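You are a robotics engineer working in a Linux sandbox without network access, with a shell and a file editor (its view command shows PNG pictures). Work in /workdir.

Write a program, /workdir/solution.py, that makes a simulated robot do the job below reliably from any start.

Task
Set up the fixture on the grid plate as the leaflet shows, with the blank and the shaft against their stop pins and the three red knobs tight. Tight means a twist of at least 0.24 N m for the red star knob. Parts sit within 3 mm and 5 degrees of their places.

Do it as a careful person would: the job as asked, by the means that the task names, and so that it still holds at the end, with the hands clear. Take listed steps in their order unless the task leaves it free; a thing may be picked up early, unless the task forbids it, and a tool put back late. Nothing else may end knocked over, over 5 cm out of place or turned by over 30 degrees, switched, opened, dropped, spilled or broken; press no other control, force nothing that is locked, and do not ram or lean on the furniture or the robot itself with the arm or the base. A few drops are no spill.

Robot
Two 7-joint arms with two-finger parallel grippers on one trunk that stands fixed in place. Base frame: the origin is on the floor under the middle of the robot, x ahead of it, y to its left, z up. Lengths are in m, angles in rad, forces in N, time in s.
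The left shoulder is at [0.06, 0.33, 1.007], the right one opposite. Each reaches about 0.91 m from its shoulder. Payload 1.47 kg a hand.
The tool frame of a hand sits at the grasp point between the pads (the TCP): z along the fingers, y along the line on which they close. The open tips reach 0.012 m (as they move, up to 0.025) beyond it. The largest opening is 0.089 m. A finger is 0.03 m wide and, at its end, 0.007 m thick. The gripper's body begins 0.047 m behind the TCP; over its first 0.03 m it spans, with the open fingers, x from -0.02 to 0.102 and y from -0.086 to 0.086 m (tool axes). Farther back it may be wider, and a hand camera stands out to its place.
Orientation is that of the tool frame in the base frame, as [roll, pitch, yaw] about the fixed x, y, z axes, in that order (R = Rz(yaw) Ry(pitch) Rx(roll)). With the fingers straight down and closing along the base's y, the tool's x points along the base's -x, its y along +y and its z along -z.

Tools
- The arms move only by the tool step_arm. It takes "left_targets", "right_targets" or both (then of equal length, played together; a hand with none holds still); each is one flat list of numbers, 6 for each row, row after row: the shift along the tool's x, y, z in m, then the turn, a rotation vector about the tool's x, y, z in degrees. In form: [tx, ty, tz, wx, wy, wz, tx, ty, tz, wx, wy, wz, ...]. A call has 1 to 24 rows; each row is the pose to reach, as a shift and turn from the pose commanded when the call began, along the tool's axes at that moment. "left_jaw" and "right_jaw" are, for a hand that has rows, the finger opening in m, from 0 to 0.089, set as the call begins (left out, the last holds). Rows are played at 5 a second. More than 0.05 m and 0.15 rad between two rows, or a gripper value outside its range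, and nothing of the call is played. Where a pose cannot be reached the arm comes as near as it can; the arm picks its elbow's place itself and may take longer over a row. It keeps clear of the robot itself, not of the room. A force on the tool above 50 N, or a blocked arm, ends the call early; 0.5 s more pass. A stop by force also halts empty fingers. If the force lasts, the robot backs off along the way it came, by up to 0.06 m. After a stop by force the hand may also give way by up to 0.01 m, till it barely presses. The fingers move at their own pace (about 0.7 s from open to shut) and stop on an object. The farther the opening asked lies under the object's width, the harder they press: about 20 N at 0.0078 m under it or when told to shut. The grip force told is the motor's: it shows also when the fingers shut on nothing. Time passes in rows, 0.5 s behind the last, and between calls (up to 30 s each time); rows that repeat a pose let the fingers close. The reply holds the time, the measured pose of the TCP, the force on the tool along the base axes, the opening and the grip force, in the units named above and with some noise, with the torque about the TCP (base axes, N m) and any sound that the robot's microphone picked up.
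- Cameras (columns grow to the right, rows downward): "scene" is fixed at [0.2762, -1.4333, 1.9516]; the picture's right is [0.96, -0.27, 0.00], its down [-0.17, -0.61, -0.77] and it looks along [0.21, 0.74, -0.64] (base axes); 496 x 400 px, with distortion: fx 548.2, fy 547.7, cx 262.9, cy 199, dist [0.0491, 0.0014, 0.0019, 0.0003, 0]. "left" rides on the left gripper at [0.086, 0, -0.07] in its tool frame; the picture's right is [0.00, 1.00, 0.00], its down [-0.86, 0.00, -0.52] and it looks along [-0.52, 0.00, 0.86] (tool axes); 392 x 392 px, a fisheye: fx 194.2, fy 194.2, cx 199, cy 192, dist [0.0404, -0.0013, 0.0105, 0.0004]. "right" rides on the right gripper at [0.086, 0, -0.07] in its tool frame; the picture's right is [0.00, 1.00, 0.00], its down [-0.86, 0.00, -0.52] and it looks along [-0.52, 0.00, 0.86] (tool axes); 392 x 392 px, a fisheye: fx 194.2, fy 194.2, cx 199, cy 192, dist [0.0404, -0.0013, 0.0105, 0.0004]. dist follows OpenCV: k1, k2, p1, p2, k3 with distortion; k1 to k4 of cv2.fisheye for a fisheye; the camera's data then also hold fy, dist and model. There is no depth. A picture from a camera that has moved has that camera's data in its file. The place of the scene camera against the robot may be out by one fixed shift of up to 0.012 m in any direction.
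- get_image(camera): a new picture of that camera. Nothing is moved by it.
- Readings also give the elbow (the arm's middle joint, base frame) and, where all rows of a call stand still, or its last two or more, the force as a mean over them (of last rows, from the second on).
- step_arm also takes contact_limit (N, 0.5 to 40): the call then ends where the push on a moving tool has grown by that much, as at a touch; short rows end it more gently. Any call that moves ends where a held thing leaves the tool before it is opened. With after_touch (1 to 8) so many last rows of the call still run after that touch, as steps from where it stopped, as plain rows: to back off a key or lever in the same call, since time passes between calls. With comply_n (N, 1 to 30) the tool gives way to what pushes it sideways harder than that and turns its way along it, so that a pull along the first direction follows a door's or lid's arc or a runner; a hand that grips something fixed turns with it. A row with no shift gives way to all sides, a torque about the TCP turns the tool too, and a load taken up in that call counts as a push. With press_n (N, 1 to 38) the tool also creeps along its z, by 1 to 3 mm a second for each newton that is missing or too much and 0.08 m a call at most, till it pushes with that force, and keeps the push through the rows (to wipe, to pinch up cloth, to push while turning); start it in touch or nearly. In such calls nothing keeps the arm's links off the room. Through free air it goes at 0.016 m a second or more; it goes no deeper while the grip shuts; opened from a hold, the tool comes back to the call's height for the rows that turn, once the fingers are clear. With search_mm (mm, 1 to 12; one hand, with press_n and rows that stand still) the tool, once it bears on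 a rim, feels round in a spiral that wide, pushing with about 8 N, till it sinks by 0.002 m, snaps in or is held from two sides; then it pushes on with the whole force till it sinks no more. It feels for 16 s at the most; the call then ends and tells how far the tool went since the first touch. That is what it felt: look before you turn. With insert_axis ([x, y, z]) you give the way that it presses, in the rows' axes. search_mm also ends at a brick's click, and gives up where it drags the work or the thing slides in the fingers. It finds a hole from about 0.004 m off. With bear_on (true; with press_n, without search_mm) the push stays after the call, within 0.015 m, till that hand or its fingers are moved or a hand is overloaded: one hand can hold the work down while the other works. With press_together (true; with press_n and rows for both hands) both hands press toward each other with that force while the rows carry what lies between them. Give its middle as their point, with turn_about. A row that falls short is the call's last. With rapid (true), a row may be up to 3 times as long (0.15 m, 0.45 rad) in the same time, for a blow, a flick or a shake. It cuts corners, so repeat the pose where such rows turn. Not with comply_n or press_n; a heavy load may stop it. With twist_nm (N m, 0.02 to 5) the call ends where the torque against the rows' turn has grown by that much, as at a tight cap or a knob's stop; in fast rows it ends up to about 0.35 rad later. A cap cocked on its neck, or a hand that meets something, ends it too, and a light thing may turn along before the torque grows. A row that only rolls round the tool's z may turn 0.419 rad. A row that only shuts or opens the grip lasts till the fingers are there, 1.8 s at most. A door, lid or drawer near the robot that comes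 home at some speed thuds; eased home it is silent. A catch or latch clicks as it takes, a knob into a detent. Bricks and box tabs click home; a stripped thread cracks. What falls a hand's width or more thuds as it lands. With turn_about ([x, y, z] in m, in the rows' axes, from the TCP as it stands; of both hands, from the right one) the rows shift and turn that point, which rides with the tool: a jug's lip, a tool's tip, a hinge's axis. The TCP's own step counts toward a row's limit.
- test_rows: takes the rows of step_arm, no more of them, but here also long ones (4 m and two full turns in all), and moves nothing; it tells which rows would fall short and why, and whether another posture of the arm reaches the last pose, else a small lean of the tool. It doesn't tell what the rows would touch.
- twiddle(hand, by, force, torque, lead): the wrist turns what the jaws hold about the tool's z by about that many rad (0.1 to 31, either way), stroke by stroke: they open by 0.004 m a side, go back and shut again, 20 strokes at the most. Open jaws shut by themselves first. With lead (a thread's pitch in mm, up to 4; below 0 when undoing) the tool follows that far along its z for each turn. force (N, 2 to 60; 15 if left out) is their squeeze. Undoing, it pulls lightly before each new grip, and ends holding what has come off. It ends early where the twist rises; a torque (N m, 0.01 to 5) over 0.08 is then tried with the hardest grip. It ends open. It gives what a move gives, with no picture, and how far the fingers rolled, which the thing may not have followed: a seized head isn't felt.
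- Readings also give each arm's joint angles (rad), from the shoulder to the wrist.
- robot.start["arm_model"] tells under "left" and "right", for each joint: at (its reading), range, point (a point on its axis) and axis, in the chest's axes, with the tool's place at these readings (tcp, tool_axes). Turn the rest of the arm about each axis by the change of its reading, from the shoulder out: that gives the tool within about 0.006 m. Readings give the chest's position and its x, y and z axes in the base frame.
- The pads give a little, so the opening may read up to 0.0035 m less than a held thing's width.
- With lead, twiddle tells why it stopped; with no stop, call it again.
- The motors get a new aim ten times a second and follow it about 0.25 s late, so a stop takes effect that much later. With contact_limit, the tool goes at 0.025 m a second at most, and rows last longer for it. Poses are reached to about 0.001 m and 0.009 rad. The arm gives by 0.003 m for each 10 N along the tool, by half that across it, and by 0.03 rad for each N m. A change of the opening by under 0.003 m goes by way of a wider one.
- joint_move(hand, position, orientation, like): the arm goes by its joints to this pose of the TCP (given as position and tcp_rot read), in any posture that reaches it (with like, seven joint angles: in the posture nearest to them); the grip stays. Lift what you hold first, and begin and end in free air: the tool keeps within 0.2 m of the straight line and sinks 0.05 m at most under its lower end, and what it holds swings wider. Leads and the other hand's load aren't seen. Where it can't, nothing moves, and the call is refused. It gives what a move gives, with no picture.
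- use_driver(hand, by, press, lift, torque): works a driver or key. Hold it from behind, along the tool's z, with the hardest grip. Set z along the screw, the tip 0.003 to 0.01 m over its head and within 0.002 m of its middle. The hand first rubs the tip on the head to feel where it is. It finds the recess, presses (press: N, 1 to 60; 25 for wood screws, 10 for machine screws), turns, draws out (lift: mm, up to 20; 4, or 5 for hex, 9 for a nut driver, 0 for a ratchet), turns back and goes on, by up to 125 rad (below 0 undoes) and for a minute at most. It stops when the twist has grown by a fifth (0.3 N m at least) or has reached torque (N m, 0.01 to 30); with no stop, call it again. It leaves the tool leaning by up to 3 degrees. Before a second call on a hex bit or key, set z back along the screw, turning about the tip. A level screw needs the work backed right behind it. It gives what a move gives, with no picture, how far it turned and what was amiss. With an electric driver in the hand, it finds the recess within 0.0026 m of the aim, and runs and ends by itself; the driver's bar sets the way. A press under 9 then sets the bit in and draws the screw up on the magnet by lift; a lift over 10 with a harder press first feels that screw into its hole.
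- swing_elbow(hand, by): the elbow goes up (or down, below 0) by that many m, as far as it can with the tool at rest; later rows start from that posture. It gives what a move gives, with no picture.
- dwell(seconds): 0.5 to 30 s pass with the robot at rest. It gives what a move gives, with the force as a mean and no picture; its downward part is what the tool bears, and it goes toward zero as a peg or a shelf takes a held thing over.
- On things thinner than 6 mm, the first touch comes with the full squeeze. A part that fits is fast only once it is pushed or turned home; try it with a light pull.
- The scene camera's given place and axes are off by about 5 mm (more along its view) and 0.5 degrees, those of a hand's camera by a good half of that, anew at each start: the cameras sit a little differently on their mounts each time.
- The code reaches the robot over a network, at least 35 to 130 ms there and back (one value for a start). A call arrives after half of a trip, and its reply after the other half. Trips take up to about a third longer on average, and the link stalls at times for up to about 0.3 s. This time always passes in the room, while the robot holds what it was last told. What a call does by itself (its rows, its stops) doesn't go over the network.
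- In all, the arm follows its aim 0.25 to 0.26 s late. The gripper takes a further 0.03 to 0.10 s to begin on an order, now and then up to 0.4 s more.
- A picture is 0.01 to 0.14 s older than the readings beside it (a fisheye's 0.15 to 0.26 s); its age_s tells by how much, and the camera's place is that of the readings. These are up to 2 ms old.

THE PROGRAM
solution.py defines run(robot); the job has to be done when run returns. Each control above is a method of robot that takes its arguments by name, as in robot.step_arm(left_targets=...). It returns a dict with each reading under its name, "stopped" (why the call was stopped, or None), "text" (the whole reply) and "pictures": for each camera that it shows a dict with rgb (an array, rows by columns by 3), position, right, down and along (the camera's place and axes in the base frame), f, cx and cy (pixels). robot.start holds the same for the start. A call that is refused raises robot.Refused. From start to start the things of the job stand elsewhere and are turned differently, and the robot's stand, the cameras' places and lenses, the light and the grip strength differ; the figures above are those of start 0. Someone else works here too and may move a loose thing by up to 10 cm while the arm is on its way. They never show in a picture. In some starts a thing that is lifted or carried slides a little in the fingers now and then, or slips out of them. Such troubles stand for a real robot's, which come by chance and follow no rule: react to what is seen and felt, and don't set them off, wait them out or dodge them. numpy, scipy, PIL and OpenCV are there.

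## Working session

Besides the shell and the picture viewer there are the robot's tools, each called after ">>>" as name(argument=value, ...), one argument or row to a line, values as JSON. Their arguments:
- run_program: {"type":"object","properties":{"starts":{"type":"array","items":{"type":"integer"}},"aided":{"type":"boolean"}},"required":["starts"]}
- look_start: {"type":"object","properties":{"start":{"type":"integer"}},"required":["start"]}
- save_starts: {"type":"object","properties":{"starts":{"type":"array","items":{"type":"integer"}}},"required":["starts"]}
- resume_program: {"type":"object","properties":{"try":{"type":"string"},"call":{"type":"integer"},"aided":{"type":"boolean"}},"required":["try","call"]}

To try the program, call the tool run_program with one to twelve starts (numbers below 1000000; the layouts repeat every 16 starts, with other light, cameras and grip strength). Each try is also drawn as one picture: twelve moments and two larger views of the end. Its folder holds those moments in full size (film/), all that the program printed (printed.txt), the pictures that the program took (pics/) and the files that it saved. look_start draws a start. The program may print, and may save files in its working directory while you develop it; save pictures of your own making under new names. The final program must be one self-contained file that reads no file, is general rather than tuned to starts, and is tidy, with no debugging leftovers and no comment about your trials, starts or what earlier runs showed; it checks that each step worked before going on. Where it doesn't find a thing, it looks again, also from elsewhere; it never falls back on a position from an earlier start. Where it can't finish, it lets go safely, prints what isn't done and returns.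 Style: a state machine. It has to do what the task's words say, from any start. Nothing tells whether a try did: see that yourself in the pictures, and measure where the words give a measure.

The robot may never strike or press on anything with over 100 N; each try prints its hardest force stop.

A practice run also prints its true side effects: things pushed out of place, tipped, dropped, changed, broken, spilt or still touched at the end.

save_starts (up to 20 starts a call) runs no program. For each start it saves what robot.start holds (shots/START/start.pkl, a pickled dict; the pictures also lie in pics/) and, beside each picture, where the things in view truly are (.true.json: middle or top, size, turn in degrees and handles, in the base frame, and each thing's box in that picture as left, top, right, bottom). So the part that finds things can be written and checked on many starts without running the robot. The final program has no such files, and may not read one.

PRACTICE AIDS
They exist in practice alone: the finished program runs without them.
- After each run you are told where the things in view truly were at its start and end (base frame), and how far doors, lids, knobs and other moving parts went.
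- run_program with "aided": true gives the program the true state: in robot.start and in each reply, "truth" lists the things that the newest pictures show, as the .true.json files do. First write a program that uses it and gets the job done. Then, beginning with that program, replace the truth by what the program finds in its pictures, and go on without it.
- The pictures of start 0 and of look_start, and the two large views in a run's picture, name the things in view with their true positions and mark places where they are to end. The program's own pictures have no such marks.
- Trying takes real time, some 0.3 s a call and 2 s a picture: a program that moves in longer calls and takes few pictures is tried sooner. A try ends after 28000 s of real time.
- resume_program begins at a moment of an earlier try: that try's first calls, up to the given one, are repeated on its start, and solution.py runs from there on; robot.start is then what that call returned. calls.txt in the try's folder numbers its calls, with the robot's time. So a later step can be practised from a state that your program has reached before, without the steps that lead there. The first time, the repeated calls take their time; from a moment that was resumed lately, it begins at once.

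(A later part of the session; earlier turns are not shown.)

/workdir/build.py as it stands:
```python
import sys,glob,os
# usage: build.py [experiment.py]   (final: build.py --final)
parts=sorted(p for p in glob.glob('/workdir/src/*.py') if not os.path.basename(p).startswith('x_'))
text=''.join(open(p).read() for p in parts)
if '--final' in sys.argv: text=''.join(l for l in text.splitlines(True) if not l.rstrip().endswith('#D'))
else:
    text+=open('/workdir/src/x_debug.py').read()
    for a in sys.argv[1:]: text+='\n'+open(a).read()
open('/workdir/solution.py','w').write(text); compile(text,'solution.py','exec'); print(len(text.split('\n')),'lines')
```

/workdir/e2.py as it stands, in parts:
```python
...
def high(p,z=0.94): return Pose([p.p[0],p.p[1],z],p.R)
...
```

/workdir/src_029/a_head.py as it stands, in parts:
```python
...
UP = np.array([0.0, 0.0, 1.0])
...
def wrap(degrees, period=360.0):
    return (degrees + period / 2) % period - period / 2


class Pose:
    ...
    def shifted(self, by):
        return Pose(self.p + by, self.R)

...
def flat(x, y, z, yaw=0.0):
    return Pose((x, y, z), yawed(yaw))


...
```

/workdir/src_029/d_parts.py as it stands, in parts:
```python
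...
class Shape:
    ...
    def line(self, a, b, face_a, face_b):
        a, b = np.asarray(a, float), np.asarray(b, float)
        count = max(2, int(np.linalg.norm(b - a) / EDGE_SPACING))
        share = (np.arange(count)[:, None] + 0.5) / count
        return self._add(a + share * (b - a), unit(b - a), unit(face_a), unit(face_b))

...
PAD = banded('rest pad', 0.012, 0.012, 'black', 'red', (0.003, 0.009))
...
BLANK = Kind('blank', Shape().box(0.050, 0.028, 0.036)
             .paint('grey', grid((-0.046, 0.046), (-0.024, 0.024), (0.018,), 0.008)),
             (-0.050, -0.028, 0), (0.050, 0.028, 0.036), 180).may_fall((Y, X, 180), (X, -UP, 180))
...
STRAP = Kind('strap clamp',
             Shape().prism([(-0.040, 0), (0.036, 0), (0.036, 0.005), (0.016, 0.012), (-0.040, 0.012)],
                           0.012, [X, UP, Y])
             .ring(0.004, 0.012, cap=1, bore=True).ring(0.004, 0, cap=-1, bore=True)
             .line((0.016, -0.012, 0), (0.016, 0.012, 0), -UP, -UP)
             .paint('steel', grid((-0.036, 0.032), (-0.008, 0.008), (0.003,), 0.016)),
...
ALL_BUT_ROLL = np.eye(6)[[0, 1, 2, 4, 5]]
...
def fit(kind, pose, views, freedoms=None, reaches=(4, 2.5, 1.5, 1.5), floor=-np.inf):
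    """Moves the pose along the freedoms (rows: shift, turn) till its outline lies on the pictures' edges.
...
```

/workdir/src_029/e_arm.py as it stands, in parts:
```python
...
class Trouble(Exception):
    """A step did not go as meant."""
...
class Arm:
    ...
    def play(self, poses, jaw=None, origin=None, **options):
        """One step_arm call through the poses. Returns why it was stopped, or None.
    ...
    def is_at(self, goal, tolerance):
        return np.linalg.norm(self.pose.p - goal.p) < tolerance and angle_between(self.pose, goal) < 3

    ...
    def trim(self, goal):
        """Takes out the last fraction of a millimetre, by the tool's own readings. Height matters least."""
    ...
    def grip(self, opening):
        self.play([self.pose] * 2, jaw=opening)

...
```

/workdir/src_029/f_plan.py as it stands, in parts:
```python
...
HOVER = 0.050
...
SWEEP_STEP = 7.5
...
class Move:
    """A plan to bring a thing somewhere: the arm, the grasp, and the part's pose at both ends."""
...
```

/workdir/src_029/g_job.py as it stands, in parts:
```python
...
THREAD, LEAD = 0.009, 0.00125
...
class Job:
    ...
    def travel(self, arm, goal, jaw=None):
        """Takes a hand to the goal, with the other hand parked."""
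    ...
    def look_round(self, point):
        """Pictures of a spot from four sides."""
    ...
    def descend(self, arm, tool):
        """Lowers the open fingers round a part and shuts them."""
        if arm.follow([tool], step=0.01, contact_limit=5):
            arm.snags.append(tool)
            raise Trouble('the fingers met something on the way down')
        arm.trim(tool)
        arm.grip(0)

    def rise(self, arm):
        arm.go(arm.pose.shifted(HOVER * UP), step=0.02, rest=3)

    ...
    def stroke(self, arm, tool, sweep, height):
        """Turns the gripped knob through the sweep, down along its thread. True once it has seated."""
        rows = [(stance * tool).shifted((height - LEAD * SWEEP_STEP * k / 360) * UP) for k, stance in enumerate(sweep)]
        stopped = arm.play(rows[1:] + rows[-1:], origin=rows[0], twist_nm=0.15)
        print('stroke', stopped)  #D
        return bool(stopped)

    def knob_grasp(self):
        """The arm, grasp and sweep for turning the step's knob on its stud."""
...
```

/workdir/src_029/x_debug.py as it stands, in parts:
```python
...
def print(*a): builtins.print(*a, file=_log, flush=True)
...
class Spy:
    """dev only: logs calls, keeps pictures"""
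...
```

```bash
cd /workdir && cat src/f_plan.py
```

```text
# ---------------------------------------------------------------- choosing grasps

WRIST_BACK, WRIST_OFFSET = 0.247, 0.076
EASY_REACH, FULL_REACH = 0.604, 0.642
FINGER_HALF_WIDTH = 0.015
JAW_GAP, STRADDLE = 0.005, 0.006
HOVER = 0.050
AMPLE_ROOM = 0.008
SWEEP_STEP = 7.5
TILTS = (0, 8, 15, 20, 25, 30, 35, 40, 45)
STEEP, ROLLING_TILT = 50, 66

# For each kind: the hand's headings on it, the width between the fingers, and the heights on
# the part for the fingers' lowest corner, best first.
GRIPS = {PAD: ((0,), 0.024, (0.002,)),
         PIN: ((0,), 0.016, (0.006, 0.014)),
         POST: ((0,), 0.018, (0.018, 0.028)),
         VEE: ((0,), 0.076, (0.004, 0.010)),
         BLANK: ((0,), 0.056, (0.008, 0.014)),
         SHAFT: ((0,), 0.030, (0.006,)),
         STRAP: ((0, 180), 0.024, (0.002,)),
         KNOB: ((0,), 0.035, (0.005,))}


@functools.lru_cache(maxsize=None)
def hand_points(opening):
    """Points on the surface of the gripper and the wrist, in the tool frame."""
    half, tip, wide = opening / 2, tip_depth(opening), FINGER_HALF_WIDTH
    parts = []
    for back in (0.0, 0.004, *np.arange(0.007, tip + 0.047, 0.004)):
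        outer = half + np.interp(back, [0.0069, 0.007, 0.041, 0.045, 0.057, 0.065],
                                 [0.007, 0.0125, 0.0125, 0.018, 0.032, 0.042])
        parts += [grid((-wide, wide), (y,), (tip - back,), 0.004) for y in (half, outer)]
        parts += [grid((x,), (half, outer), (tip - back,), 0.004) for x in (-wide, wide)]
    span = max(half + 0.042, 0.060)
    parts += [grid((-0.020, 0.020), (0, span), (-0.047,), 0.005),
              grid((0.020, 0.102), (0, 0.050), (-0.047,), 0.008),
              grid((-0.020,), (0, span), (-0.077, -0.047), 0.006),
              grid((-0.042,), (0, 0.050), (-0.100, -0.077), 0.007),
              grid((-0.055, -0.020), (0, 0.020), (-0.077,), 0.007),
              grid((-0.055,), (0, 0.020), (-0.100, -0.077), 0.007),
              grid((-0.062,), (0, 0.060), (-0.170, -0.100), 0.007),
              grid((-0.060,), (0, 0.110), (-0.300, -0.180), 0.015)]
    points = np.vstack(parts)
    return np.vstack([points, points * [1, -1, 1]])


def crowding(tool, opening, things):
    """0 where the gripper has ample room, rising to infinity where it would touch one of the things."""
    points = tool(hand_points(round(opening, 3)))
    room = AMPLE_ROOM
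    for thing in things:
        near = points[points[:, 2] < thing.top + room]
        if len(near) and room >= 0.0005:
            room = min(room, thing.gap(near, 5 if thing.kind in FLOORS else 1).min())
    return np.inf if room < 0.0005 else 4 * (1 - room / AMPLE_ROOM) ** 2


def stretch(arm, tool):
    """The distance from shoulder to wrist that a pose of the tool needs."""
    flange = tool.inv()(arm.shoulder) + [0, 0, WRIST_BACK]
    return np.hypot(flange[2], np.hypot(*flange[:2]) - WRIST_OFFSET)


def bearing(arm, point):
    dx, dy, _ = point - arm.shoulder
    return np.degrees(np.arctan2(dy, dx))


def strain(arm, tool):
    """0 for a pose that the arm takes with ease, rising to infinity for one it cannot take.

    A steep hand has to point well across the arm, or the wrist would pass its dead point.
    Poses near one where the fingers have met something before cost more.
    """
    heading, tilt, _ = lean_of(tool.R)
    length = max(stretch(arm, tool), stretch(arm, tool.shifted(0.08 * UP)))
    swing = abs(heading - bearing(arm, tool.p))
    if length > FULL_REACH or swing > 135 or tilt > STEEP and not 40 < swing < 100:
        return np.inf
    snags = sum(np.linalg.norm(tool.p - snag.p) < 0.015 and angle_between(tool, snag) < 25 for snag in arm.snags)
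    return 3 * (max(length - EASY_REACH, 0) / (FULL_REACH - EASY_REACH)) ** 2 + (swing / 120) ** 2 + 6 * snags


def within_reach(arm, tool, reach=FULL_REACH):
    """The pose, drawn back toward the shoulder as far as the arm needs."""
    back = unit((arm.shoulder - tool.p) * [1, 1, 0])
    while stretch(arm, tool) > reach:
        tool = tool.shifted(0.002 * back)
    return tool


class Grasp:
    """A way to hold a kind: the tool's pose in the part's frame, set by the fingers' lowest corner."""

    def __init__(self, kind, heading, tilt, corner, width, gap=JAW_GAP):
        self.kind, self.tilt, self.width = kind, tilt, width
        self.open, self.loose = min(width + 2 * gap, 0.089), width + JAW_GAP
        R = lean(heading, tilt)
        self.tool = Pose(yawed(heading) @ corner - R @ [-FINGER_HALF_WIDTH, 0, tip_depth(width)], R)

    def cost(self, arm, pose, opening, things, limit=np.inf):
        """How awkward it is to hold the part at a pose and to have the fingers open there."""
        tool = pose * self.tool
        cost = strain(arm, tool)
        if cost < limit:
            cost += max(crowding(tool, width, things) for width in (self.width, opening))
        return cost

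    def best_stance(self, arm, pose, opening, things):
        """Of the poses that look the same as this one, the best for the hand: (cost, pose)."""
        best = (np.inf, pose)
        for yaw in np.arange(0, 360, self.kind.period or 10):
            stance = pose * flat(0, 0, 0, yaw)
            cost = self.cost(arm, stance, opening, things, best[0])
            if cost < best[0]:
                best = (cost, stance)
        return best

    def sweep(self, arm, seat, things):
        """The knob's poses, clockwise, through which the hand can turn it in one stroke."""
        middle = bearing(arm, seat.p)
        stances = [flat(*seat.p, middle + yaw) for yaw in SWEEP_STEP * np.arange(11, -12, -1)]
        free = [strain(arm, s * self.tool) + crowding(s * self.tool, self.open, things) < np.inf for s in stances]
        runs = [[s for s, _ in run] for ok, run in itertools.groupby(zip(stances, free), lambda pair: pair[1]) if ok]
        return max(runs, key=len, default=[])


def setback(tilt):
    """How far behind a part's middle the fingers' lowest corner goes."""
    return max(FINGER_HALF_WIDTH * (1 - tilt / 45), 0.005)


def grasps(kind):
    """The ways to hold an upright part for fitting it, each with a cost for how good a hold it is."""
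    headings, width, heights = GRIPS[kind]
    for heading, tilt, (rank, height) in itertools.product(headings, TILTS, enumerate(heights)):
        yield 0.4 * rank + 0.5 * (tilt / 45) ** 2, Grasp(kind, heading, tilt, [-setback(tilt), 0, height], width)


def closing_on(kind, heading, tilt, corner, gap):
    """The grasp of fingers that close on whatever of a part lies between them, or None if it is no sound hold."""
    x, y, z = (kind.points @ yawed(heading) - corner).T
    along, up = lean(0, tilt)[[0, 2], 0]
    across, back = x * along + z * up, z * along - x * up
    inside = np.min([across, 2 * FINGER_HALF_WIDTH - across, back], 0)
    near, between, firm = (y[inside > margin] for margin in (-0.003, 0, 0.002))
    if len(firm) and 0.009 < np.ptp(between) < 0.080 and np.ptp(near) < np.ptp(firm) + 0.001:
        middle = (between.min() + between.max()) / 2
        return Grasp(kind, heading, tilt, corner + middle * Y, np.ptp(between), gap)


@functools.lru_cache(maxsize=None)
def makeshift_grasps(kind):
    """The ways to take hold of a part wherever it has come to lie, cheapest first: (cost, Grasp)."""
    heights = np.r_[kind.middle - np.array([0.010, 0.005]), kind.high[2] - np.array([0.011, 0.008, 0.005])]
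    heights = np.unique(np.maximum(heights, 0.0015).round(4))
    options = []
    for heading, tilt, (rank, height), shift, gap in itertools.product(
            np.arange(0, kind.period or 90, 90), (0, 15, 25, 35, 45, 55), enumerate(heights),
            (0, -0.004, 0.004, -0.008, 0.008, -0.018, 0.018), (JAW_GAP, 0.003)):
        grasp = closing_on(kind, heading, tilt, np.array([shift - setback(tilt), 0, height]), gap)
        if grasp and (kind.period or abs(shift) < 0.01):
            options.append((0.8 * rank + 0.5 * (tilt / 45) ** 2 + 100 * abs(shift) + 10 * grasp.width
                            + (gap < JAW_GAP), grasp))
    return sorted(options, key=lambda option: option[0])


@functools.lru_cache(maxsize=None)
def rolling_grasp(kind):
    """The steep grasp with which the hand can roll a fallen part forward by a quarter turn."""
    R = lean(0, ROLLING_TILT)
    x, _, z = kind.middle * UP + R @ [-FINGER_HALF_WIDTH, 0, 0.008]
    x = min(x, kind.high[0] - 0.0015 - 2 * FINGER_HALF_WIDTH * R[0, 0])
    return closing_on(kind, 0, ROLLING_TILT, np.array([x, 0, max(z, 0.002)]), JAW_GAP)


class Move:
    """A plan to bring a thing somewhere: the arm, the grasp, and the part's pose at both ends."""

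    def __init__(self, cost=np.inf, arm=None, grasp=None, thing=None, start=None, end=None, pick_cost=np.inf):
        self.cost, self.pick_cost = cost, pick_cost
        self.arm, self.grasp, self.thing, self.start, self.end = arm, grasp, thing, start, end


def plan_fitting(arms, sources, place, things):
    """The best Move that brings one of the upright things to the place."""
    best = Move()
    for arm, (cost, grasp) in itertools.product(arms, grasps(sources[0].kind)):
        if cost >= best.cost:
            continue
        if grasp.kind is KNOB:
            sweep = grasp.sweep(arm, place, things)
            place_cost, end = (20 / len(sweep), sweep[0]) if len(sweep) > 8 else (np.inf, None)
        else:
            place_cost, end = grasp.best_stance(arm, place, grasp.loose, [t for t in things if t not in sources])
        for thing in sources:
            if cost + place_cost < best.cost:
                pick_cost, start = grasp.best_stance(arm, thing.pose, grasp.open, [t for t in things if t is not thing])
                if cost + place_cost + pick_cost < best.cost:
                    best = Move(cost + place_cost + pick_cost, arm, grasp, thing, start, end, pick_cost)
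    return best


def plan_squaring(arms, place, things):
    """The best Move, without a lift, that closes the fingers on one end of a strap at its place."""
    best = Move()
    for arm, heading, tilt, corner in itertools.product(arms, (0, 180), (0, 8, 15), (-0.048, -0.045, 0.015, 0.018)):
        grasp = Grasp(STRAP, heading, tilt, [corner, 0, 0.002], GRIPS[STRAP][1], gap=0.011)
        cost = tilt / 15 + grasp.cost(arm, place, grasp.open, things)
        if cost < best.cost:
            best = Move(cost, arm, grasp)
    return best


def resting_places(kind, R, spots, things):
    """Poses in which a part, turned by R and then any way round, would rest on one of the spots: (cost, pose)."""
    points = kind.points @ R.T
    rest = Pose(-np.r_[(R @ (kind.middle * UP))[:2], points[:, 2].min()], R)
    places = []
    for (rank, spot), yaw in itertools.product(enumerate(spots), range(0, 360, 15)):
        pose = flat(*spot, yaw) * rest
        room = min(thing.gap(pose(kind.points[::3])).min() for thing in things if thing.kind is not BENCH)
        if room > 0.008:
            places.append((0.2 * rank + max(1 - room / 0.025, 0), pose))
    return places


def best_place(arm, grasp, places, things):
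    """Of places with a cost of their own, the best to set a held part down at: (cost, pose)."""
    best = (np.inf, None)
    for cost, pose in places:
        if cost < best[0]:
            cost += grasp.cost(arm, pose, grasp.loose, things, best[0] - cost)
        if cost < best[0]:
            best = (cost, pose)
    return best


def plan_shift(arms, thing, options, places, things):
    """The best Move that takes a thing, by one of the grasps, to one of the places."""
    best, places = Move(), sorted(places, key=lambda place: place[0])
    for (cost, grasp), arm in itertools.product(options, arms):
        if not places or cost + places[0][0] >= best.cost:
            break
        pick_cost, start = grasp.best_stance(arm, thing.pose, grasp.open, things)
        if cost + pick_cost + places[0][0] < best.cost:
            place_cost, end = best_place(arm, grasp, places, things)
            if cost + pick_cost + place_cost < best.cost:
                best = Move(cost + pick_cost + place_cost, arm, grasp, thing, start, end, pick_cost)
    return best


def plan_roll(arms, thing, spots, things):
    """The best Move that rolls a fallen thing a quarter turn nearer to upright."""
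    places = resting_places(thing.kind, turn(np.pi / 2 * Y), spots, things)
    return plan_shift(arms, thing, [(0.0, rolling_grasp(thing.kind))], places, things)


def plan_fetch(arms, thing, places, things):
    """The best Move that takes a thing to where it can be dealt with: a fallen one to where it can be rolled."""
    if thing.kind is not thing.kind.upright:
        roll = rolling_grasp(thing.kind)
        places = [(cost + min(8, *(roll.cost(arm, pose, roll.open, things) for arm in arms)), pose)
                  for cost, pose in places]
    return plan_shift(arms, thing, makeshift_grasps(thing.kind), places, things)


def drag_shifts(arms, thing, things):
    """The shifts of a hand pressing on a thing that give it more room or bring it nearer: (cost, shift)."""
    kind, points, across = thing.kind, thing.pose(thing.kind.points[::3]), thing.pose.R[:, 1]
    rolls = kind is SHAFT or (kind.period and not kind.upright.period)
    walls = [other for other in things if other.top > points[:, 2].min() + 0.003]

    def room(shift):
        return min(wall.gap(points + shift).min() for wall in walls)

    def awkwardness(shift):
        distance = min(np.linalg.norm((thing.centre + shift - arm.shoulder)[:2]) for arm in arms)
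        return 6 * max(1 - room(shift) / 0.025, 0) + 60 * max(distance - 0.70, 0)

    def floors_under(shift):
        return [other for other in things
                if other not in walls and other.gap((thing.centre * [1, 1, 0] + shift)[None])[0] < 0]

    for heading, length in itertools.product(range(0, 360, 15), (0.028, 0.042, 0.060)):
        shift = length * yawed(heading) @ X
        rolled = shift @ across / 2 if rolls else 0.0
        moved = shift - rolled * across
        gain = awkwardness(0) - awkwardness(moved)
        tightest = min(room(share * moved) for share in np.linspace(0, 1, 7))
        if abs(rolled) < 0.015 and gain > 0.3 and tightest > min(room(0), 0.002) - 0.0015:
            yield max(6 - gain, 0) + 20 * length + 2 * (floors_under(moved) != floors_under(0)), shift


def presses(kind):
    """The ways to set the fingertips, a little apart, on top of a part, cheapest first: (cost, Grasp)."""
    options = []
    for heading, tilt, along, aside in itertools.product(
            range(0, 360, 30), (0, 15, 30, 45), (0, -0.6, 0.6), (0, -0.006, 0.006)):
        spot = np.array([along * kind.high[0], aside, kind.high[2] - 0.001]) @ yawed(heading)
        grasp = Grasp(kind, heading, tilt, spot - FINGER_HALF_WIDTH * (tilt == 0) * X, STRADDLE, gap=0)
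        options.append((tilt / 45 + 2 * abs(along) + 250 * abs(aside) + 3 * np.sin(np.radians(heading)) ** 2, grasp))
    return sorted(options, key=lambda option: option[0])


def plan_drag(arms, thing, things):
    """The best Move that slides or rolls a thing, under pressing fingertips, to where it can be grasped."""
    places = sorted(((cost, thing.pose.shifted(shift)) for cost, shift in drag_shifts(arms, thing, things)),
                    key=lambda place: place[0])
    best = Move()
    for (cost, grasp), arm in itertools.product(presses(thing.kind), arms):
        if not places or cost + places[0][0] >= best.cost:
            break
        cost += grasp.cost(arm, thing.pose, STRADDLE, things)
        if cost + places[0][0] < best.cost:
            place_cost, end = best_place(arm, grasp, places, things)
            if cost + place_cost < best.cost:
                best = Move(cost + place_cost, arm, grasp, thing, thing.pose, end)
    return best
```

```bash
cd /workdir && cat > e11.py <<'EOF'
# dev: blank group only; measures the blank after each knob stage
class TestJob(Job):
    def __init__(s, robot):
        super().__init__(robot); s.variant = int(round(abs(robot.start['left_position'][0]) * 1e4)) % 2; s.line = []
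    def run(s):
        s.t_end = 2400
        super().run()
    def survey_rack(s):
        nxt = super().survey_rack()
        s.steps = [st for st in s.steps if st.place.p[1] > 0.03]
        if s.variant: s.steps[-2:] = s.steps[-2:][::-1]
        s.step = s.steps[0]
        return nxt
    def choose(s):
        if s.robot.last['t'] > s.t_end: return s.give_up
        return super().choose()
    def measure(s, what):
        place = s.plate * flat(0.002, 0.084, PAD.high[2]); V = s.look_round(place.p)
        pose, sup = fit(BLANK, place, V, ALL_BUT_ROLL, (5, 4, 2.5, 1.5, 1.5))
        t = 'M %-10s t%4d blank (%4.1f %4.1f %4.1f) %4.1f' % (what, s.robot.last['t'], *((pose.p - place.p) * 1000), pose.yaw - place.yaw)
        s.line.append('%s %.1f' % (what, pose.yaw - place.yaw))
        for st in s.steps:
            if st.kind is STRAP:
                sp = s.place(st); pose, sup = fit(STRAP, sp, V, ALL_BUT_ROLL, (5, 4, 2.5, 1.5, 1.5))
                t += ' | strap (%4.1f %4.1f %4.1f) %4.1f' % (*((pose.p - sp.p) * 1000), wrap(pose.yaw - sp.yaw, 360))
        print(t)
    def name(s): return 'F' if s.step.place.p[0] > 0 else 'N'
    def check_loose_parts(s):
        nxt = super().check_loose_parts(); s.measure('loose'); return nxt
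    def run_down(s):
        s.measure('caught' + s.name())
        arm, grasp, sweep = s.knob_grasp()
        s.move = Move(0.0, arm, grasp)
        drop = LEAD * SWEEP_STEP * (len(sweep) - 1) / 360
        back = [(stance * grasp.tool).shifted(drop * UP) for stance in sweep[::-1]]
        s.travel(arm, back[-1].shifted(HOVER * UP), jaw=grasp.open + 0.002)
        s.descend(arm, back[-1]); looked = False
        for count in range(int(1.5 * THREAD / drop)):
            if abs(arm.opening - grasp.width) > 0.004: raise Trouble('the fingers did not close on it')
            seated = s.stroke(arm, grasp.tool, sweep, drop)
            arm.grip(grasp.open + 0.002)
            if seated:
                print('turns', (count + 1) * drop / LEAD)
                s.rise(arm); s.measure('seated' + s.name()); return s.accept
            if not looked and (count + 1) * drop / LEAD > 4.0:
                looked = True; s.rise(arm); s.measure('half' + s.name())
                s.travel(arm, back[-1].shifted(HOVER * UP), jaw=grasp.open + 0.002); s.descend(arm, back[-1]); continue
            arm.play(back[1:] + back[-1:], origin=back[0].shifted(-drop * UP))
            if not arm.is_at(back[-1], 0.002): arm.trim(back[-1])
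            arm.grip(0)
        raise Trouble('it does not seat')
    def tighten(s):
        nxt = super().tighten(); s.measure('tight' + s.name()); return nxt
    def inspect(s):
        for _ in range(3): s.robot.dwell(seconds=30)
        s.measure('rested'); builtins.print('; '.join(s.line)); return s.finish
def run(robot):
    try: TestJob(Spy(robot)).run()
    except Exception:
        import traceback; print(traceback.format_exc()); builtins.print(traceback.format_exc()[-300:])
EOF
grep -h "^turns" runs/025_start11[2-6]/log.txt | tr '\n' ' '; grep -h "^twists" runs/025_start11[2-3]/log.txt | cut -c1-400; python3 build.py e11.py
```

```text
turns 5.833333333333333 turns 5.958333333333333 turns 5.958333333333333 turns 5.833333333333333 turns 5.958333333333333 turns 5.958333333333333 turns 5.833333333333333 turns 5.958333333333333 turns 5.958333333333333 turns 5.833333333333333 turns 5.958333333333333 turns 5.958333333333333 turns 5.833333333333333 turns 5.958333333333333 turns 5.958333333333333 twists [0.0, 0.12, 0.11, 0.13, 0.06, 0.03, 0.03, 0.03, 0.1, 0.15, 0.17, 0.16, 0.2, 0.13, 0.12, 0.28, 0.17, 0.25, 0.26, 0.27, 0.14, 0.4, 0.24, 0.31, 0.38] 27.3
twists [0.0, 0.1, 0.11, 0.16, 0.16, 0.18, 0.19, 0.22, 0.17, 0.27, 0.21, 0.18, 0.23, 0.24, 0.21, 0.17, 0.25, 0.22, 0.26, 0.27, 0.34, 0.27, 0.24, 0.25, 0.37, 0.31] 27.1
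twists [0.0, 0.12, 0.11, 0.19, 0.17, 0.09, 0.16, 0.17, 0.19, 0.14, 0.2, 0.12, 0.21, 0.15, 0.17, 0.16, 0.11, 0.18, 0.17, 0.11, 0.09, 0.07, 0.08, 0.03, 0.13, 0.22, 0.23, 0.23, 0.24, 0.15, 0.23, 0.27, 0.28, 0.23, 0.21, 0.28, 0.37, 0.3, 0.29, 0.35, 0.34] 26.7
twists [0.0, 0.2, 0.19, 0.18, 0.22, 0.21, 0.17, 0.2, 0.24, 0.19, 0.15, 0.15, 0.1, -0.05, 0.02, -0.02, 0.15, 0.04, -0.05, 0.08, 0.14, 0.1, 0.18, 0.18, 0.27, 0.27, 0.12, 0.24, 0.17, 0.26, 0.32, 0.29, 0.3, 0.2, 0.31, 0.32, 0.23, 0.31, 0.31, 0.28, 0.17, 0.18, 0.29, 0.1, 0.14, 0.26, 0.19, 0.23, 0.16, 0.09, 0.08, 0.04, 0.1, 0.0, -0.05, 0.04, -0.04, 0.02, -0.02, 0.13, 0.24, 0.12, 0.27, 0.29, 0.22, 0.31, 
twists [0.0, 0.3, 0.25, 0.36, 0.32] 27.2
twists [0.0, 0.09, 0.1, 0.04, -0.04, 0.01, 0.13, 0.16, 0.27, 0.3, 0.33, 0.33] 25.5
twists [0.0, 0.14, 0.22, 0.15, 0.25, 0.15, 0.21, 0.16, 0.12, 0.04, 0.06, 0.11, 0.14, 0.18, 0.17, 0.19, 0.17, 0.17, 0.18, 0.31, 0.24, 0.18, 0.25, 0.28, 0.24, 0.24, 0.24, 0.26, 0.33, 0.43] 28.1
twists [0.0, 0.1, 0.12, 0.18, 0.19, 0.19, 0.2, 0.16, 0.18, 0.2, 0.23, 0.24, 0.22, 0.21, 0.27, 0.24, 0.28, 0.28, 0.19, 0.3, 0.23, 0.19, 0.24, 0.35, 0.24, 0.28, 0.23, 0.31, 0.25, 0.3, 0.32, 0.27, 0.26, 0.42, 0.28, 0.4, 0.47] 28.0
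twists [0.0, 0.1, 0.1, 0.15, 0.12, 0.14, 0.21, 0.15, 0.18, 0.18, 0.23, 0.2, 0.26, 0.23, 0.23, 0.24, 0.26, 0.25, 0.25, 0.25, 0.29, 0.3, 0.15, 0.35, 0.34] 27.3
twists [0.0, 0.29, 0.41, 0.41] 27.3
twists [0.0, 0.31, 0.29, 0.32, 0.35] 28.3
twists [0.0, 0.28, 0.32, 0.28, 0.29, 0.22, 0.27, 0.25, 0.23, 0.2, 0.18, 0.16, 0.11, 0.09, 0.15, 0.27, 0.26, 0.35, 0.33] 25.4
2156 lines
```

>>> run_program(
  starts=[145,142,137,138,141,143,128,132],
)

```text
start 145: the program ran to its end; ended at 2108 s after 1145 calls; force stops 0; side effects: none; picture: runs/030_start145/film.png
truly, at the start (base frame, m): red-banded rest pad middle [0.572, 0.358, 0.76], turned -74.0 degrees; red-banded rest pad middle [0.586, 0.309, 0.76], turned -74.0 degrees; red-banded rest pad middle [0.6, 0.26, 0.76], turned -74.0 degrees; blue-banded stop pin middle [0.614, 0.211, 0.768], turned -74.0 degrees; blue-banded stop pin middle [0.628, 0.162, 0.768], turned -74.0 degrees; blue-banded stop pin middle [0.627, 0.374, 0.768], turned -74.0 degrees; blue-banded stop pin middle [0.642, 0.325, 0.768], turned -74.0 degrees; yellow-banded heel post middle [0.656, 0.276, 0.778], turned -74.0 degrees; yellow-banded heel post middle [0.67, 0.227, 0.778], turned -74.0 degrees; yellow-banded heel post middle [0.684, 0.178, 0.778], turned -74.0 degrees; black vee block middle [0.697, 0.35, 0.768], turned -74.0 degrees; black vee block middle [0.73, 0.235, 0.768], turned -74.0 degrees; square aluminium blank middle [0.814, -0.283, 0.758], turned -91.0 degrees; turned aluminium shaft middle [0.744, -0.516, 0.763], turned -121.0 degrees; steel strap clamp middle [0.555, -0.204, 0.746], turned -104.0 degrees; steel strap clamp middle [0.627, -0.319, 0.746], turned -122.0 degrees
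truly, at the end (base frame, m): red-banded rest pad middle [0.72, -0.02, 0.762], turned -60.0 degrees; blue-banded stop pin middle [0.781, -0.02, 0.771], turned -34.0 degrees; blue-banded stop pin middle [0.69, 0.041, 0.77], turned -127.0 degrees; blue-banded stop pin middle [0.75, 0.041, 0.77], turned -147.0 degrees; yellow-banded heel post middle [0.81, 0.01, 0.78], turned -70.0 degrees; yellow-banded heel post middle [0.67, 0.227, 0.778], turned -74.0 degrees; yellow-banded heel post middle [0.63, 0.01, 0.78], turned -80.0 degrees; black vee block middle [0.697, 0.35, 0.768], turned -74.0 degrees; black vee block middle [0.73, 0.235, 0.768], turned -74.0 degrees; square aluminium blank middle [0.723, 0.005, 0.792], turned -90.0 degrees; turned aluminium shaft middle [0.744, -0.516, 0.763], turned -121.0 degrees; steel strap clamp middle [0.783, 0.01, 0.816], turned 0.0 degrees; steel strap clamp middle [0.658, 0.011, 0.816], turned -180.0 degrees; steel strap clamp middle [0.74, -0.368, 0.746], turned -106.0 degrees; red star knob middle [0.78, 0.01, 0.833], turned -42.0 degrees; red star knob middle [0.66, 0.01, 0.833], turned 0.0 degrees
103 carry t pad it slipped out of the fingers
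170 carry t pad it slipped out of the fingers
327 pick t pad the fingers do not hold it
626 pick p pin the fingers do not hold it
678 pick p pin the fingers do not hold it
1420 carry  knob it slipped out of the fingers
1468 carry  knob the right arm did not get through: out o
loose -0.4; loose -0.4; caughtN -0.5; halfN -0.4; seatedN -0.4; caughtF -0.1; halfF -0.5; seatedF -0.3; tightN -0.3; tightF -0.2; tightN -0.0; tightF 0.1; rested -0.1
left 0 [] twists 0.32, 0.39

start 142: the program ran to its end; ended at 1519 s after 803 calls; force stops 0; side effects: none; picture: runs/030_start142/film.png
truly, at the start (base frame, m): red-banded rest pad middle [0.633, 0.325, 0.76], turned -87.0 degrees; red-banded rest pad middle [0.636, 0.274, 0.76], turned -87.0 degrees; red-banded rest pad middle [0.639, 0.223, 0.76], turned -87.0 degrees; blue-banded stop pin middle [0.642, 0.173, 0.768], turned -87.0 degrees; blue-banded stop pin middle [0.644, 0.122, 0.768], turned -87.0 degrees; blue-banded stop pin middle [0.691, 0.328, 0.768], turned -87.0 degrees; blue-banded stop pin middle [0.694, 0.278, 0.768], turned -87.0 degrees; yellow-banded heel post middle [0.697, 0.227, 0.778], turned -87.0 degrees; yellow-banded heel post middle [0.699, 0.176, 0.778], turned -87.0 degrees; yellow-banded heel post middle [0.702, 0.125, 0.778], turned -87.0 degrees; black vee block middle [0.753, 0.29, 0.768], turned -87.0 degrees; black vee block middle [0.76, 0.17, 0.768], turned -87.0 degrees; square aluminium blank middle [0.821, -0.339, 0.758], turned -58.0 degrees; turned aluminium shaft middle [0.838, -0.522, 0.763], turned -119.0 degrees; steel strap clamp middle [0.588, -0.302, 0.746], turned -88.0 degrees; steel strap clamp middle [0.632, -0.297, 0.746], turned -88.0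 degrees
truly, at the end (base frame, m): red-banded rest pad middle [0.69, 0.01, 0.762], turned -100.0 degrees; red-banded rest pad middle [0.75, 0.01, 0.762], turned -90.0 degrees; red-banded rest pad middle [0.72, -0.02, 0.762], turned -69.0 degrees; blue-banded stop pin middle [0.75, 0.041, 0.77], turned -144.0 degrees; blue-banded stop pin middle [0.781, -0.02, 0.771], turned -56.0 degrees; blue-banded stop pin middle [0.691, 0.328, 0.768], turned -87.0 degrees; blue-banded stop pin middle [0.69, 0.04, 0.77], turned -149.0 degrees; yellow-banded heel post middle [0.63, 0.01, 0.78], turned -100.0 degrees; yellow-banded heel post middle [0.699, 0.176, 0.778], turned -87.0 degrees; yellow-banded heel post middle [0.81, 0.01, 0.78], turned -72.0 degrees; black vee block middle [0.753, 0.29, 0.768], turned -87.0 degrees; black vee block middle [0.76, 0.17, 0.768], turned -87.0 degrees; square aluminium blank middle [0.723, 0.005, 0.792], turned -89.0 degrees; turned aluminium shaft middle [0.838, -0.522, 0.763], turned -119.0 degrees; steel strap clamp middle [0.781, 0.009, 0.816], turned 0.0 degrees; steel strap clamp middle [0.632, -0.297, 0.746], turned -88.0 degrees
loose -0.0; caughtN -0.1; halfN -0.0; seatedN -0.1; caughtF -0.1; halfF -0.0; seatedF -0.1; tightN -0.1; tightF 0.2; tightN 0.3; tightF 0.7; rested 0.7
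left 0 [] twists 0.32, 0.37

start 137: the program ran to its end; ended at 1482 s after 785 calls; force stops 0; side effects: none; picture: runs/030_start137/film.png
truly, at the start (base frame, m): red-banded rest pad middle [0.573, 0.313, 0.76], turned -75.0 degrees; red-banded rest pad middle [0.586, 0.264, 0.76], turned -75.0 degrees; red-banded rest pad middle [0.599, 0.215, 0.76], turned -75.0 degrees; blue-banded stop pin middle [0.612, 0.165, 0.768], turned -75.0 degrees; blue-banded stop pin middle [0.626, 0.116, 0.768], turned -75.0 degrees; blue-banded stop pin middle [0.629, 0.328, 0.768], turned -75.0 degrees; blue-banded stop pin middle [0.642, 0.279, 0.768], turned -75.0 degrees; yellow-banded heel post middle [0.655, 0.23, 0.778], turned -75.0 degrees; yellow-banded heel post middle [0.668, 0.18, 0.778], turned -75.0 degrees; yellow-banded heel post middle [0.682, 0.131, 0.778], turned -75.0 degrees; black vee block middle [0.698, 0.303, 0.768], turned -75.0 degrees; black vee block middle [0.729, 0.187, 0.768], turned -75.0 degrees; square aluminium blank middle [0.846, -0.337, 0.758], turned -76.0 degrees; turned aluminium shaft middle [0.826, -0.515, 0.763], turned -73.0 degrees; steel strap clamp middle [0.579, -0.259, 0.746], turned -79.0 degrees; steel strap clamp middle [0.634, -0.289, 0.746], turned -92.0 degrees
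truly, at the end (base frame, m): red-banded rest pad middle [0.72, -0.02, 0.762], turned -60.0 degrees; blue-banded stop pin middle [0.69, 0.041, 0.77], turned -127.0 degrees; blue-banded stop pin middle [0.781, -0.02, 0.771], turned -34.0 degrees; blue-banded stop pin middle [0.629, 0.328, 0.768], turned -75.0 degrees; blue-banded stop pin middle [0.75, 0.041, 0.771], turned -146.0 degrees; yellow-banded heel post middle [0.655, 0.23, 0.778], turned -75.0 degrees; yellow-banded heel post middle [0.81, 0.01, 0.78], turned -60.0 degrees; yellow-banded heel post middle [0.63, 0.01, 0.78], turned -80.0 degrees; black vee block middle [0.698, 0.303, 0.768], turned -75.0 degrees; black vee block middle [0.729, 0.187, 0.768], turned -75.0 degrees; square aluminium blank middle [0.723, 0.005, 0.792], turned -89.0 degrees; turned aluminium shaft middle [0.826, -0.515, 0.763], turned -73.0 degrees; steel strap clamp middle [0.783, 0.01, 0.816], turned 1.0 degrees; steel strap clamp middle [0.634, -0.289, 0.746], turned -92.0 degrees; steel strap clamp middle [0.657, 0.011, 0.816], turned -180.0 degrees; red star knob middle [0.66, 0.01, 0.833], turned 30.0 degrees
loose -0.3; caughtN -0.4; halfN -0.2; seatedN -0.3; caughtF -0.3; halfF -0.2; seatedF -0.1; tightN -0.2; tightF 0.5; tightN 0.5; tightF 0.5; rested 0.5
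left 0 [] twists 0.32, 0.35

start 138: the program ran to its end; ended at 1460 s after 770 calls; force stops 0; side effects: none; picture: runs/030_start138/film.png
truly, at the start (base frame, m): red-banded rest pad middle [0.62, 0.357, 0.76], turned -74.0 degrees; red-banded rest pad middle [0.634, 0.308, 0.76], turned -74.0 degrees; red-banded rest pad middle [0.648, 0.259, 0.76], turned -74.0 degrees; blue-banded stop pin middle [0.662, 0.21, 0.768], turned -74.0 degrees; blue-banded stop pin middle [0.676, 0.161, 0.768], turned -74.0 degrees; blue-banded stop pin middle [0.676, 0.373, 0.768], turned -74.0 degrees; blue-banded stop pin middle [0.69, 0.324, 0.768], turned -74.0 degrees; yellow-banded heel post middle [0.704, 0.275, 0.778], turned -74.0 degrees; yellow-banded heel post middle [0.718, 0.226, 0.778], turned -74.0 degrees; yellow-banded heel post middle [0.732, 0.177, 0.778], turned -74.0 degrees; black vee block middle [0.745, 0.349, 0.768], turned -74.0 degrees; black vee block middle [0.778, 0.234, 0.768], turned -74.0 degrees; square aluminium blank middle [0.876, -0.316, 0.758], turned -73.0 degrees; turned aluminium shaft middle [0.758, -0.514, 0.763], turned -116.0 degrees; steel strap clamp middle [0.584, -0.293, 0.746], turned -92.0 degrees; steel strap clamp middle [0.652, -0.333, 0.746], turned -87.0 degrees
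truly, at the end (base frame, m): red-banded rest pad middle [0.75, 0.01, 0.762], turned -80.0 degrees; red-banded rest pad middle [0.69, 0.01, 0.762], turned -80.0 degrees; red-banded rest pad middle [0.72, -0.02, 0.762], turned -60.0 degrees; blue-banded stop pin middle [0.69, 0.04, 0.77], turned -129.0 degrees; blue-banded stop pin middle [0.781, -0.02, 0.771], turned -34.0 degrees; blue-banded stop pin middle [0.75, 0.041, 0.771], turned -146.0 degrees; blue-banded stop pin middle [0.69, 0.324, 0.768], turned -74.0 degrees; yellow-banded heel post middle [0.81, 0.01, 0.78], turned -69.0 degrees; yellow-banded heel post middle [0.63, 0.01, 0.78], turned -92.0 degrees; yellow-banded heel post middle [0.733, 0.177, 0.778], turned -74.0 degrees; black vee block middle [0.745, 0.349, 0.768], turned -74.0 degrees; black vee block middle [0.779, 0.234, 0.768], turned -74.0 degrees; square aluminium blank middle [0.723, 0.005, 0.792], turned -89.0 degrees; turned aluminium shaft middle [0.758, -0.514, 0.763], turned -116.0 degrees; steel strap clamp middle [0.658, 0.011, 0.816], turned -179.0 degrees; steel strap clamp middle [0.783, 0.009, 0.816], turned 0.0 degrees
loose -0.7; caughtN -0.7; halfN -0.7; seatedN -0.7; caughtF -0.6; halfF -0.6; seatedF -0.5; tightN 0.1; tightF 0.5; tightN 0.8; tightF 1.5; rested 1.5
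left 0 [] twists 0.33, 0.44

start 141: the program ran to its end; ended at 1622 s after 868 calls; force stops 0; side effects: none; picture: runs/030_start141/film.png
truly, at the start (base frame, m): red-banded rest pad middle [0.617, 0.373, 0.76], turned -94.0 degrees; red-banded rest pad middle [0.614, 0.322, 0.76], turned -94.0 degrees; red-banded rest pad middle [0.611, 0.271, 0.76], turned -94.0 degrees; blue-banded stop pin middle [0.608, 0.22, 0.768], turned -94.0 degrees; blue-banded stop pin middle [0.604, 0.169, 0.768], turned -94.0 degrees; blue-banded stop pin middle [0.675, 0.369, 0.768], turned -94.0 degrees; blue-banded stop pin middle [0.672, 0.318, 0.768], turned -94.0 degrees; yellow-banded heel post middle [0.669, 0.267, 0.778], turned -94.0 degrees; yellow-banded heel post middle [0.665, 0.216, 0.778], turned -94.0 degrees; yellow-banded heel post middle [0.662, 0.165, 0.778], turned -94.0 degrees; black vee block middle [0.732, 0.323, 0.768], turned -94.0 degrees; black vee block middle [0.725, 0.204, 0.768], turned -94.0 degrees; square aluminium blank middle [0.796, -0.363, 0.758], turned -70.0 degrees; turned aluminium shaft middle [0.807, -0.514, 0.763], turned -57.0 degrees; steel strap clamp middle [0.583, -0.326, 0.746], turned -120.0 degrees; steel strap clamp middle [0.643, -0.341, 0.746], turned -91.0 degrees
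truly, at the end (base frame, m): red-banded rest pad middle [0.72, -0.02, 0.762], turned -99.0 degrees; blue-banded stop pin middle [0.75, 0.041, 0.77], turned -146.0 degrees; blue-banded stop pin middle [0.781, -0.02, 0.77], turned -77.0 degrees; blue-banded stop pin middle [0.675, 0.369, 0.768], turned -94.0 degrees; blue-banded stop pin middle [0.69, 0.04, 0.77], turned -161.0 degrees; yellow-banded heel post middle [0.63, 0.01, 0.78], turned -110.0 degrees; yellow-banded heel post middle [0.665, 0.216, 0.778], turned -94.0 degrees; yellow-banded heel post middle [0.81, 0.01, 0.78], turned -77.0 degrees; black vee block middle [0.732, 0.323, 0.768], turned -94.0 degrees; black vee block middle [0.725, 0.204, 0.768], turned -94.0 degrees; square aluminium blank middle [0.723, 0.005, 0.792], turned -89.0 degrees; turned aluminium shaft middle [0.807, -0.514, 0.763], turned -57.0 degrees; steel strap clamp middle [0.658, 0.011, 0.816], turned -180.0 degrees; steel strap clamp middle [0.643, -0.341, 0.746], turned -91.0 degrees; steel strap clamp middle [0.782, 0.009, 0.816], turned 1.0 degrees; red star knob middle [0.66, 0.01, 0.833], turned 2.0 degrees
1000 carry  knob the right arm did not get through: out o
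loose -0.1; caughtN -0.1; halfN -0.1; seatedN -0.1; caughtF 0.1; halfF -0.1; seatedF -0.1; tightN -0.1; tightF 0.2; tightN 0.2; tightF 0.6; rested 0.6
left 0 [] twists 0.34, 0.43

start 143: the program ran to its end; ended at 1548 s after 809 calls; force stops 0; side effects: none; picture: runs/030_start143/film.png
truly, at the start (base frame, m): red-banded rest pad middle [0.605, 0.327, 0.76], turned -79.0 degrees; red-banded rest pad middle [0.615, 0.277, 0.76], turned -79.0 degrees; red-banded rest pad middle [0.624, 0.227, 0.76], turned -79.0 degrees; blue-banded stop pin middle [0.634, 0.176, 0.768], turned -79.0 degrees; blue-banded stop pin middle [0.643, 0.126, 0.768], turned -79.0 degrees; blue-banded stop pin middle [0.662, 0.338, 0.768], turned -79.0 degrees; blue-banded stop pin middle [0.672, 0.287, 0.768], turned -79.0 degrees; yellow-banded heel post middle [0.681, 0.237, 0.778], turned -79.0 degrees; yellow-banded heel post middle [0.691, 0.187, 0.778], turned -79.0 degrees; yellow-banded heel post middle [0.7, 0.137, 0.778], turned -79.0 degrees; black vee block middle [0.729, 0.307, 0.768], turned -79.0 degrees; black vee block middle [0.751, 0.19, 0.768], turned -79.0 degrees; square aluminium blank middle [0.85, -0.35, 0.758], turned -95.0 degrees; turned aluminium shaft middle [0.854, -0.516, 0.763], turned -59.0 degrees; steel strap clamp middle [0.563, -0.288, 0.746], turned -101.0 degrees; steel strap clamp middle [0.638, -0.321, 0.746], turned -104.0 degrees
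truly, at the end (base frame, m): red-banded rest pad middle [0.75, 0.01, 0.762], turned -90.0 degrees; red-banded rest pad middle [0.69, 0.01, 0.762], turned -80.0 degrees; red-banded rest pad middle [0.72, -0.02, 0.762], turned -50.0 degrees; blue-banded stop pin middle [0.781, -0.02, 0.771], turned -56.0 degrees; blue-banded stop pin middle [0.75, 0.041, 0.771], turned -124.0 degrees; blue-banded stop pin middle [0.69, 0.04, 0.77], turned -148.0 degrees; blue-banded stop pin middle [0.672, 0.288, 0.768], turned -79.0 degrees; yellow-banded heel post middle [0.81, 0.01, 0.78], turned -70.0 degrees; yellow-banded heel post middle [0.63, 0.01, 0.78], turned -90.0 degrees; yellow-banded heel post middle [0.7, 0.137, 0.778], turned -79.0 degrees; black vee block middle [0.729, 0.308, 0.768], turned -79.0 degrees; black vee block middle [0.751, 0.19, 0.768], turned -79.0 degrees; square aluminium blank middle [0.723, 0.005, 0.792], turned -89.0 degrees; turned aluminium shaft middle [0.854, -0.516, 0.763], turned -59.0 degrees; steel strap clamp middle [0.657, 0.011, 0.816], turned -179.0 degrees; steel strap clamp middle [0.783, 0.01, 0.816], turned -1.0 degrees
250 pick p pin the fingers do not hold it
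loose 0.0; loose 0.1; caughtF -0.1; halfF -0.0; seatedF -0.0; caughtN -0.1; halfN -0.0; seatedN 0.0; tightF 1.3; tightN 1.3; tightF 1.4; tightN 1.4; rested 1.3
left 0 [] twists 0.33, 0.31

start 128: the program ran to its end; ended at 1461 s after 746 calls; force stops 0; side effects: none; picture: runs/030_start128/film.png
truly, at the start (base frame, m): red-banded rest pad middle [0.566, 0.334, 0.76], turned -94.0 degrees; red-banded rest pad middle [0.563, 0.283, 0.76], turned -94.0 degrees; red-banded rest pad middle [0.559, 0.232, 0.76], turned -94.0 degrees; blue-banded stop pin middle [0.556, 0.181, 0.768], turned -94.0 degrees; blue-banded stop pin middle [0.553, 0.13, 0.768], turned -94.0 degrees; blue-banded stop pin middle [0.624, 0.33, 0.768], turned -94.0 degrees; blue-banded stop pin middle [0.621, 0.279, 0.768], turned -94.0 degrees; yellow-banded heel post middle [0.617, 0.228, 0.778], turned -94.0 degrees; yellow-banded heel post middle [0.614, 0.177, 0.778], turned -94.0 degrees; yellow-banded heel post middle [0.611, 0.126, 0.778], turned -94.0 degrees; black vee block middle [0.681, 0.284, 0.768], turned -94.0 degrees; black vee block middle [0.673, 0.164, 0.768], turned -94.0 degrees; square aluminium blank middle [0.86, -0.346, 0.758], turned -105.0 degrees; turned aluminium shaft middle [0.815, -0.484, 0.763], turned -65.0 degrees; steel strap clamp middle [0.59, -0.328, 0.746], turned -96.0 degrees; steel strap clamp middle [0.558, -0.233, 0.746], turned -72.0 degrees
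truly, at the end (base frame, m): red-banded rest pad middle [0.72, -0.02, 0.762], turned -81.0 degrees; blue-banded stop pin middle [0.69, 0.04, 0.77], turned -146.0 degrees; blue-banded stop pin middle [0.781, -0.02, 0.77], turned -75.0 degrees; blue-banded stop pin middle [0.624, 0.33, 0.768], turned -94.0 degrees; blue-banded stop pin middle [0.75, 0.041, 0.771], turned -168.0 degrees; yellow-banded heel post middle [0.63, 0.01, 0.78], turned -100.0 degrees; yellow-banded heel post middle [0.81, 0.01, 0.78], turned -77.0 degrees; yellow-banded heel post middle [0.61, 0.126, 0.778], turned -94.0 degrees; black vee block middle [0.681, 0.284, 0.768], turned -94.0 degrees; black vee block middle [0.673, 0.164, 0.768], turned -94.0 degrees; square aluminium blank middle [0.723, 0.005, 0.792], turned -89.0 degrees; turned aluminium shaft middle [0.815, -0.484, 0.763], turned -65.0 degrees; steel strap clamp middle [0.658, 0.011, 0.816], turned -180.0 degrees; steel strap clamp middle [0.782, 0.009, 0.816], turned 1.0 degrees; steel strap clamp middle [0.665, -0.33, 0.746], turned -66.0 degrees; red star knob middle [0.66, 0.01, 0.833], turned 7.0 degrees
loose -0.5; caughtF -0.6; halfF -0.5; seatedF -0.4; caughtN -0.5; halfN -0.3; seatedN -0.3; tightF 0.1; tightN 0.0; tightF 1.1; tightN 1.1; rested 1.1
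left 0 [] twists 0.35, 0.31

start 132: the program ran to its end; ended at 1588 s after 848 calls; force stops 0; side effects: none; picture: runs/030_start132/film.png
truly, at the start (base frame, m): red-banded rest pad middle [0.611, 0.314, 0.76], turned -80.0 degrees; red-banded rest pad middle [0.619, 0.263, 0.76], turned -80.0 degrees; red-banded rest pad middle [0.628, 0.213, 0.76], turned -80.0 degrees; blue-banded stop pin middle [0.636, 0.163, 0.768], turned -80.0 degrees; blue-banded stop pin middle [0.645, 0.113, 0.768], turned -80.0 degrees; blue-banded stop pin middle [0.668, 0.323, 0.768], turned -80.0 degrees; blue-banded stop pin middle [0.676, 0.273, 0.768], turned -80.0 degrees; yellow-banded heel post middle [0.685, 0.223, 0.778], turned -80.0 degrees; yellow-banded heel post middle [0.693, 0.172, 0.778], turned -80.0 degrees; yellow-banded heel post middle [0.702, 0.122, 0.778], turned -80.0 degrees; black vee block middle [0.734, 0.292, 0.768], turned -80.0 degrees; black vee block middle [0.754, 0.174, 0.768], turned -80.0 degrees; square aluminium blank middle [0.804, -0.312, 0.758], turned -94.0 degrees; turned aluminium shaft middle [0.724, -0.506, 0.763], turned -65.0 degrees; steel strap clamp middle [0.558, -0.293, 0.746], turned -118.0 degrees; steel strap clamp middle [0.648, -0.286, 0.746], turned -81.0 degrees
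truly, at the end (base frame, m): red-banded rest pad middle [0.72, -0.02, 0.762], turned -50.0 degrees; blue-banded stop pin middle [0.781, -0.02, 0.77], turned -54.0 degrees; blue-banded stop pin middle [0.75, 0.04, 0.77], turned -129.0 degrees; blue-banded stop pin middle [0.69, 0.04, 0.77], turned -148.0 degrees; blue-banded stop pin middle [0.676, 0.273, 0.768], turned -80.0 degrees; yellow-banded heel post middle [0.81, 0.01, 0.78], turned -78.0 degrees; yellow-banded heel post middle [0.63, 0.01, 0.78], turned -90.0 degrees; yellow-banded heel post middle [0.702, 0.122, 0.778], turned -80.0 degrees; black vee block middle [0.734, 0.292, 0.768], turned -80.0 degrees; black vee block middle [0.754, 0.174, 0.768], turned -80.0 degrees; square aluminium blank middle [0.723, 0.004, 0.792], turned -90.0 degrees; turned aluminium shaft middle [0.724, -0.506, 0.763], turned -65.0 degrees; steel strap clamp middle [0.657, 0.011, 0.816], turned -180.0 degrees; steel strap clamp middle [0.648, -0.286, 0.746], turned -81.0 degrees; steel strap clamp middle [0.783, 0.01, 0.816], turned 1.0 degrees; red star knob middle [0.66, 0.01, 0.833], turned -33.0 degrees
208 check_peg t pad it does not stand where it was put
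1037 screw_on  knob it does not catch the thread
loose -0.2; loose -0.2; caughtF -0.2; halfF -0.2; seatedF -0.3; caughtN 0.0; halfN -0.2; seatedN -0.2; tightF 0.2; tightN 0.1; tightF 0.2; tightN 0.3; rested 0.1
left 0 [] twists 0.35, 0.33
```

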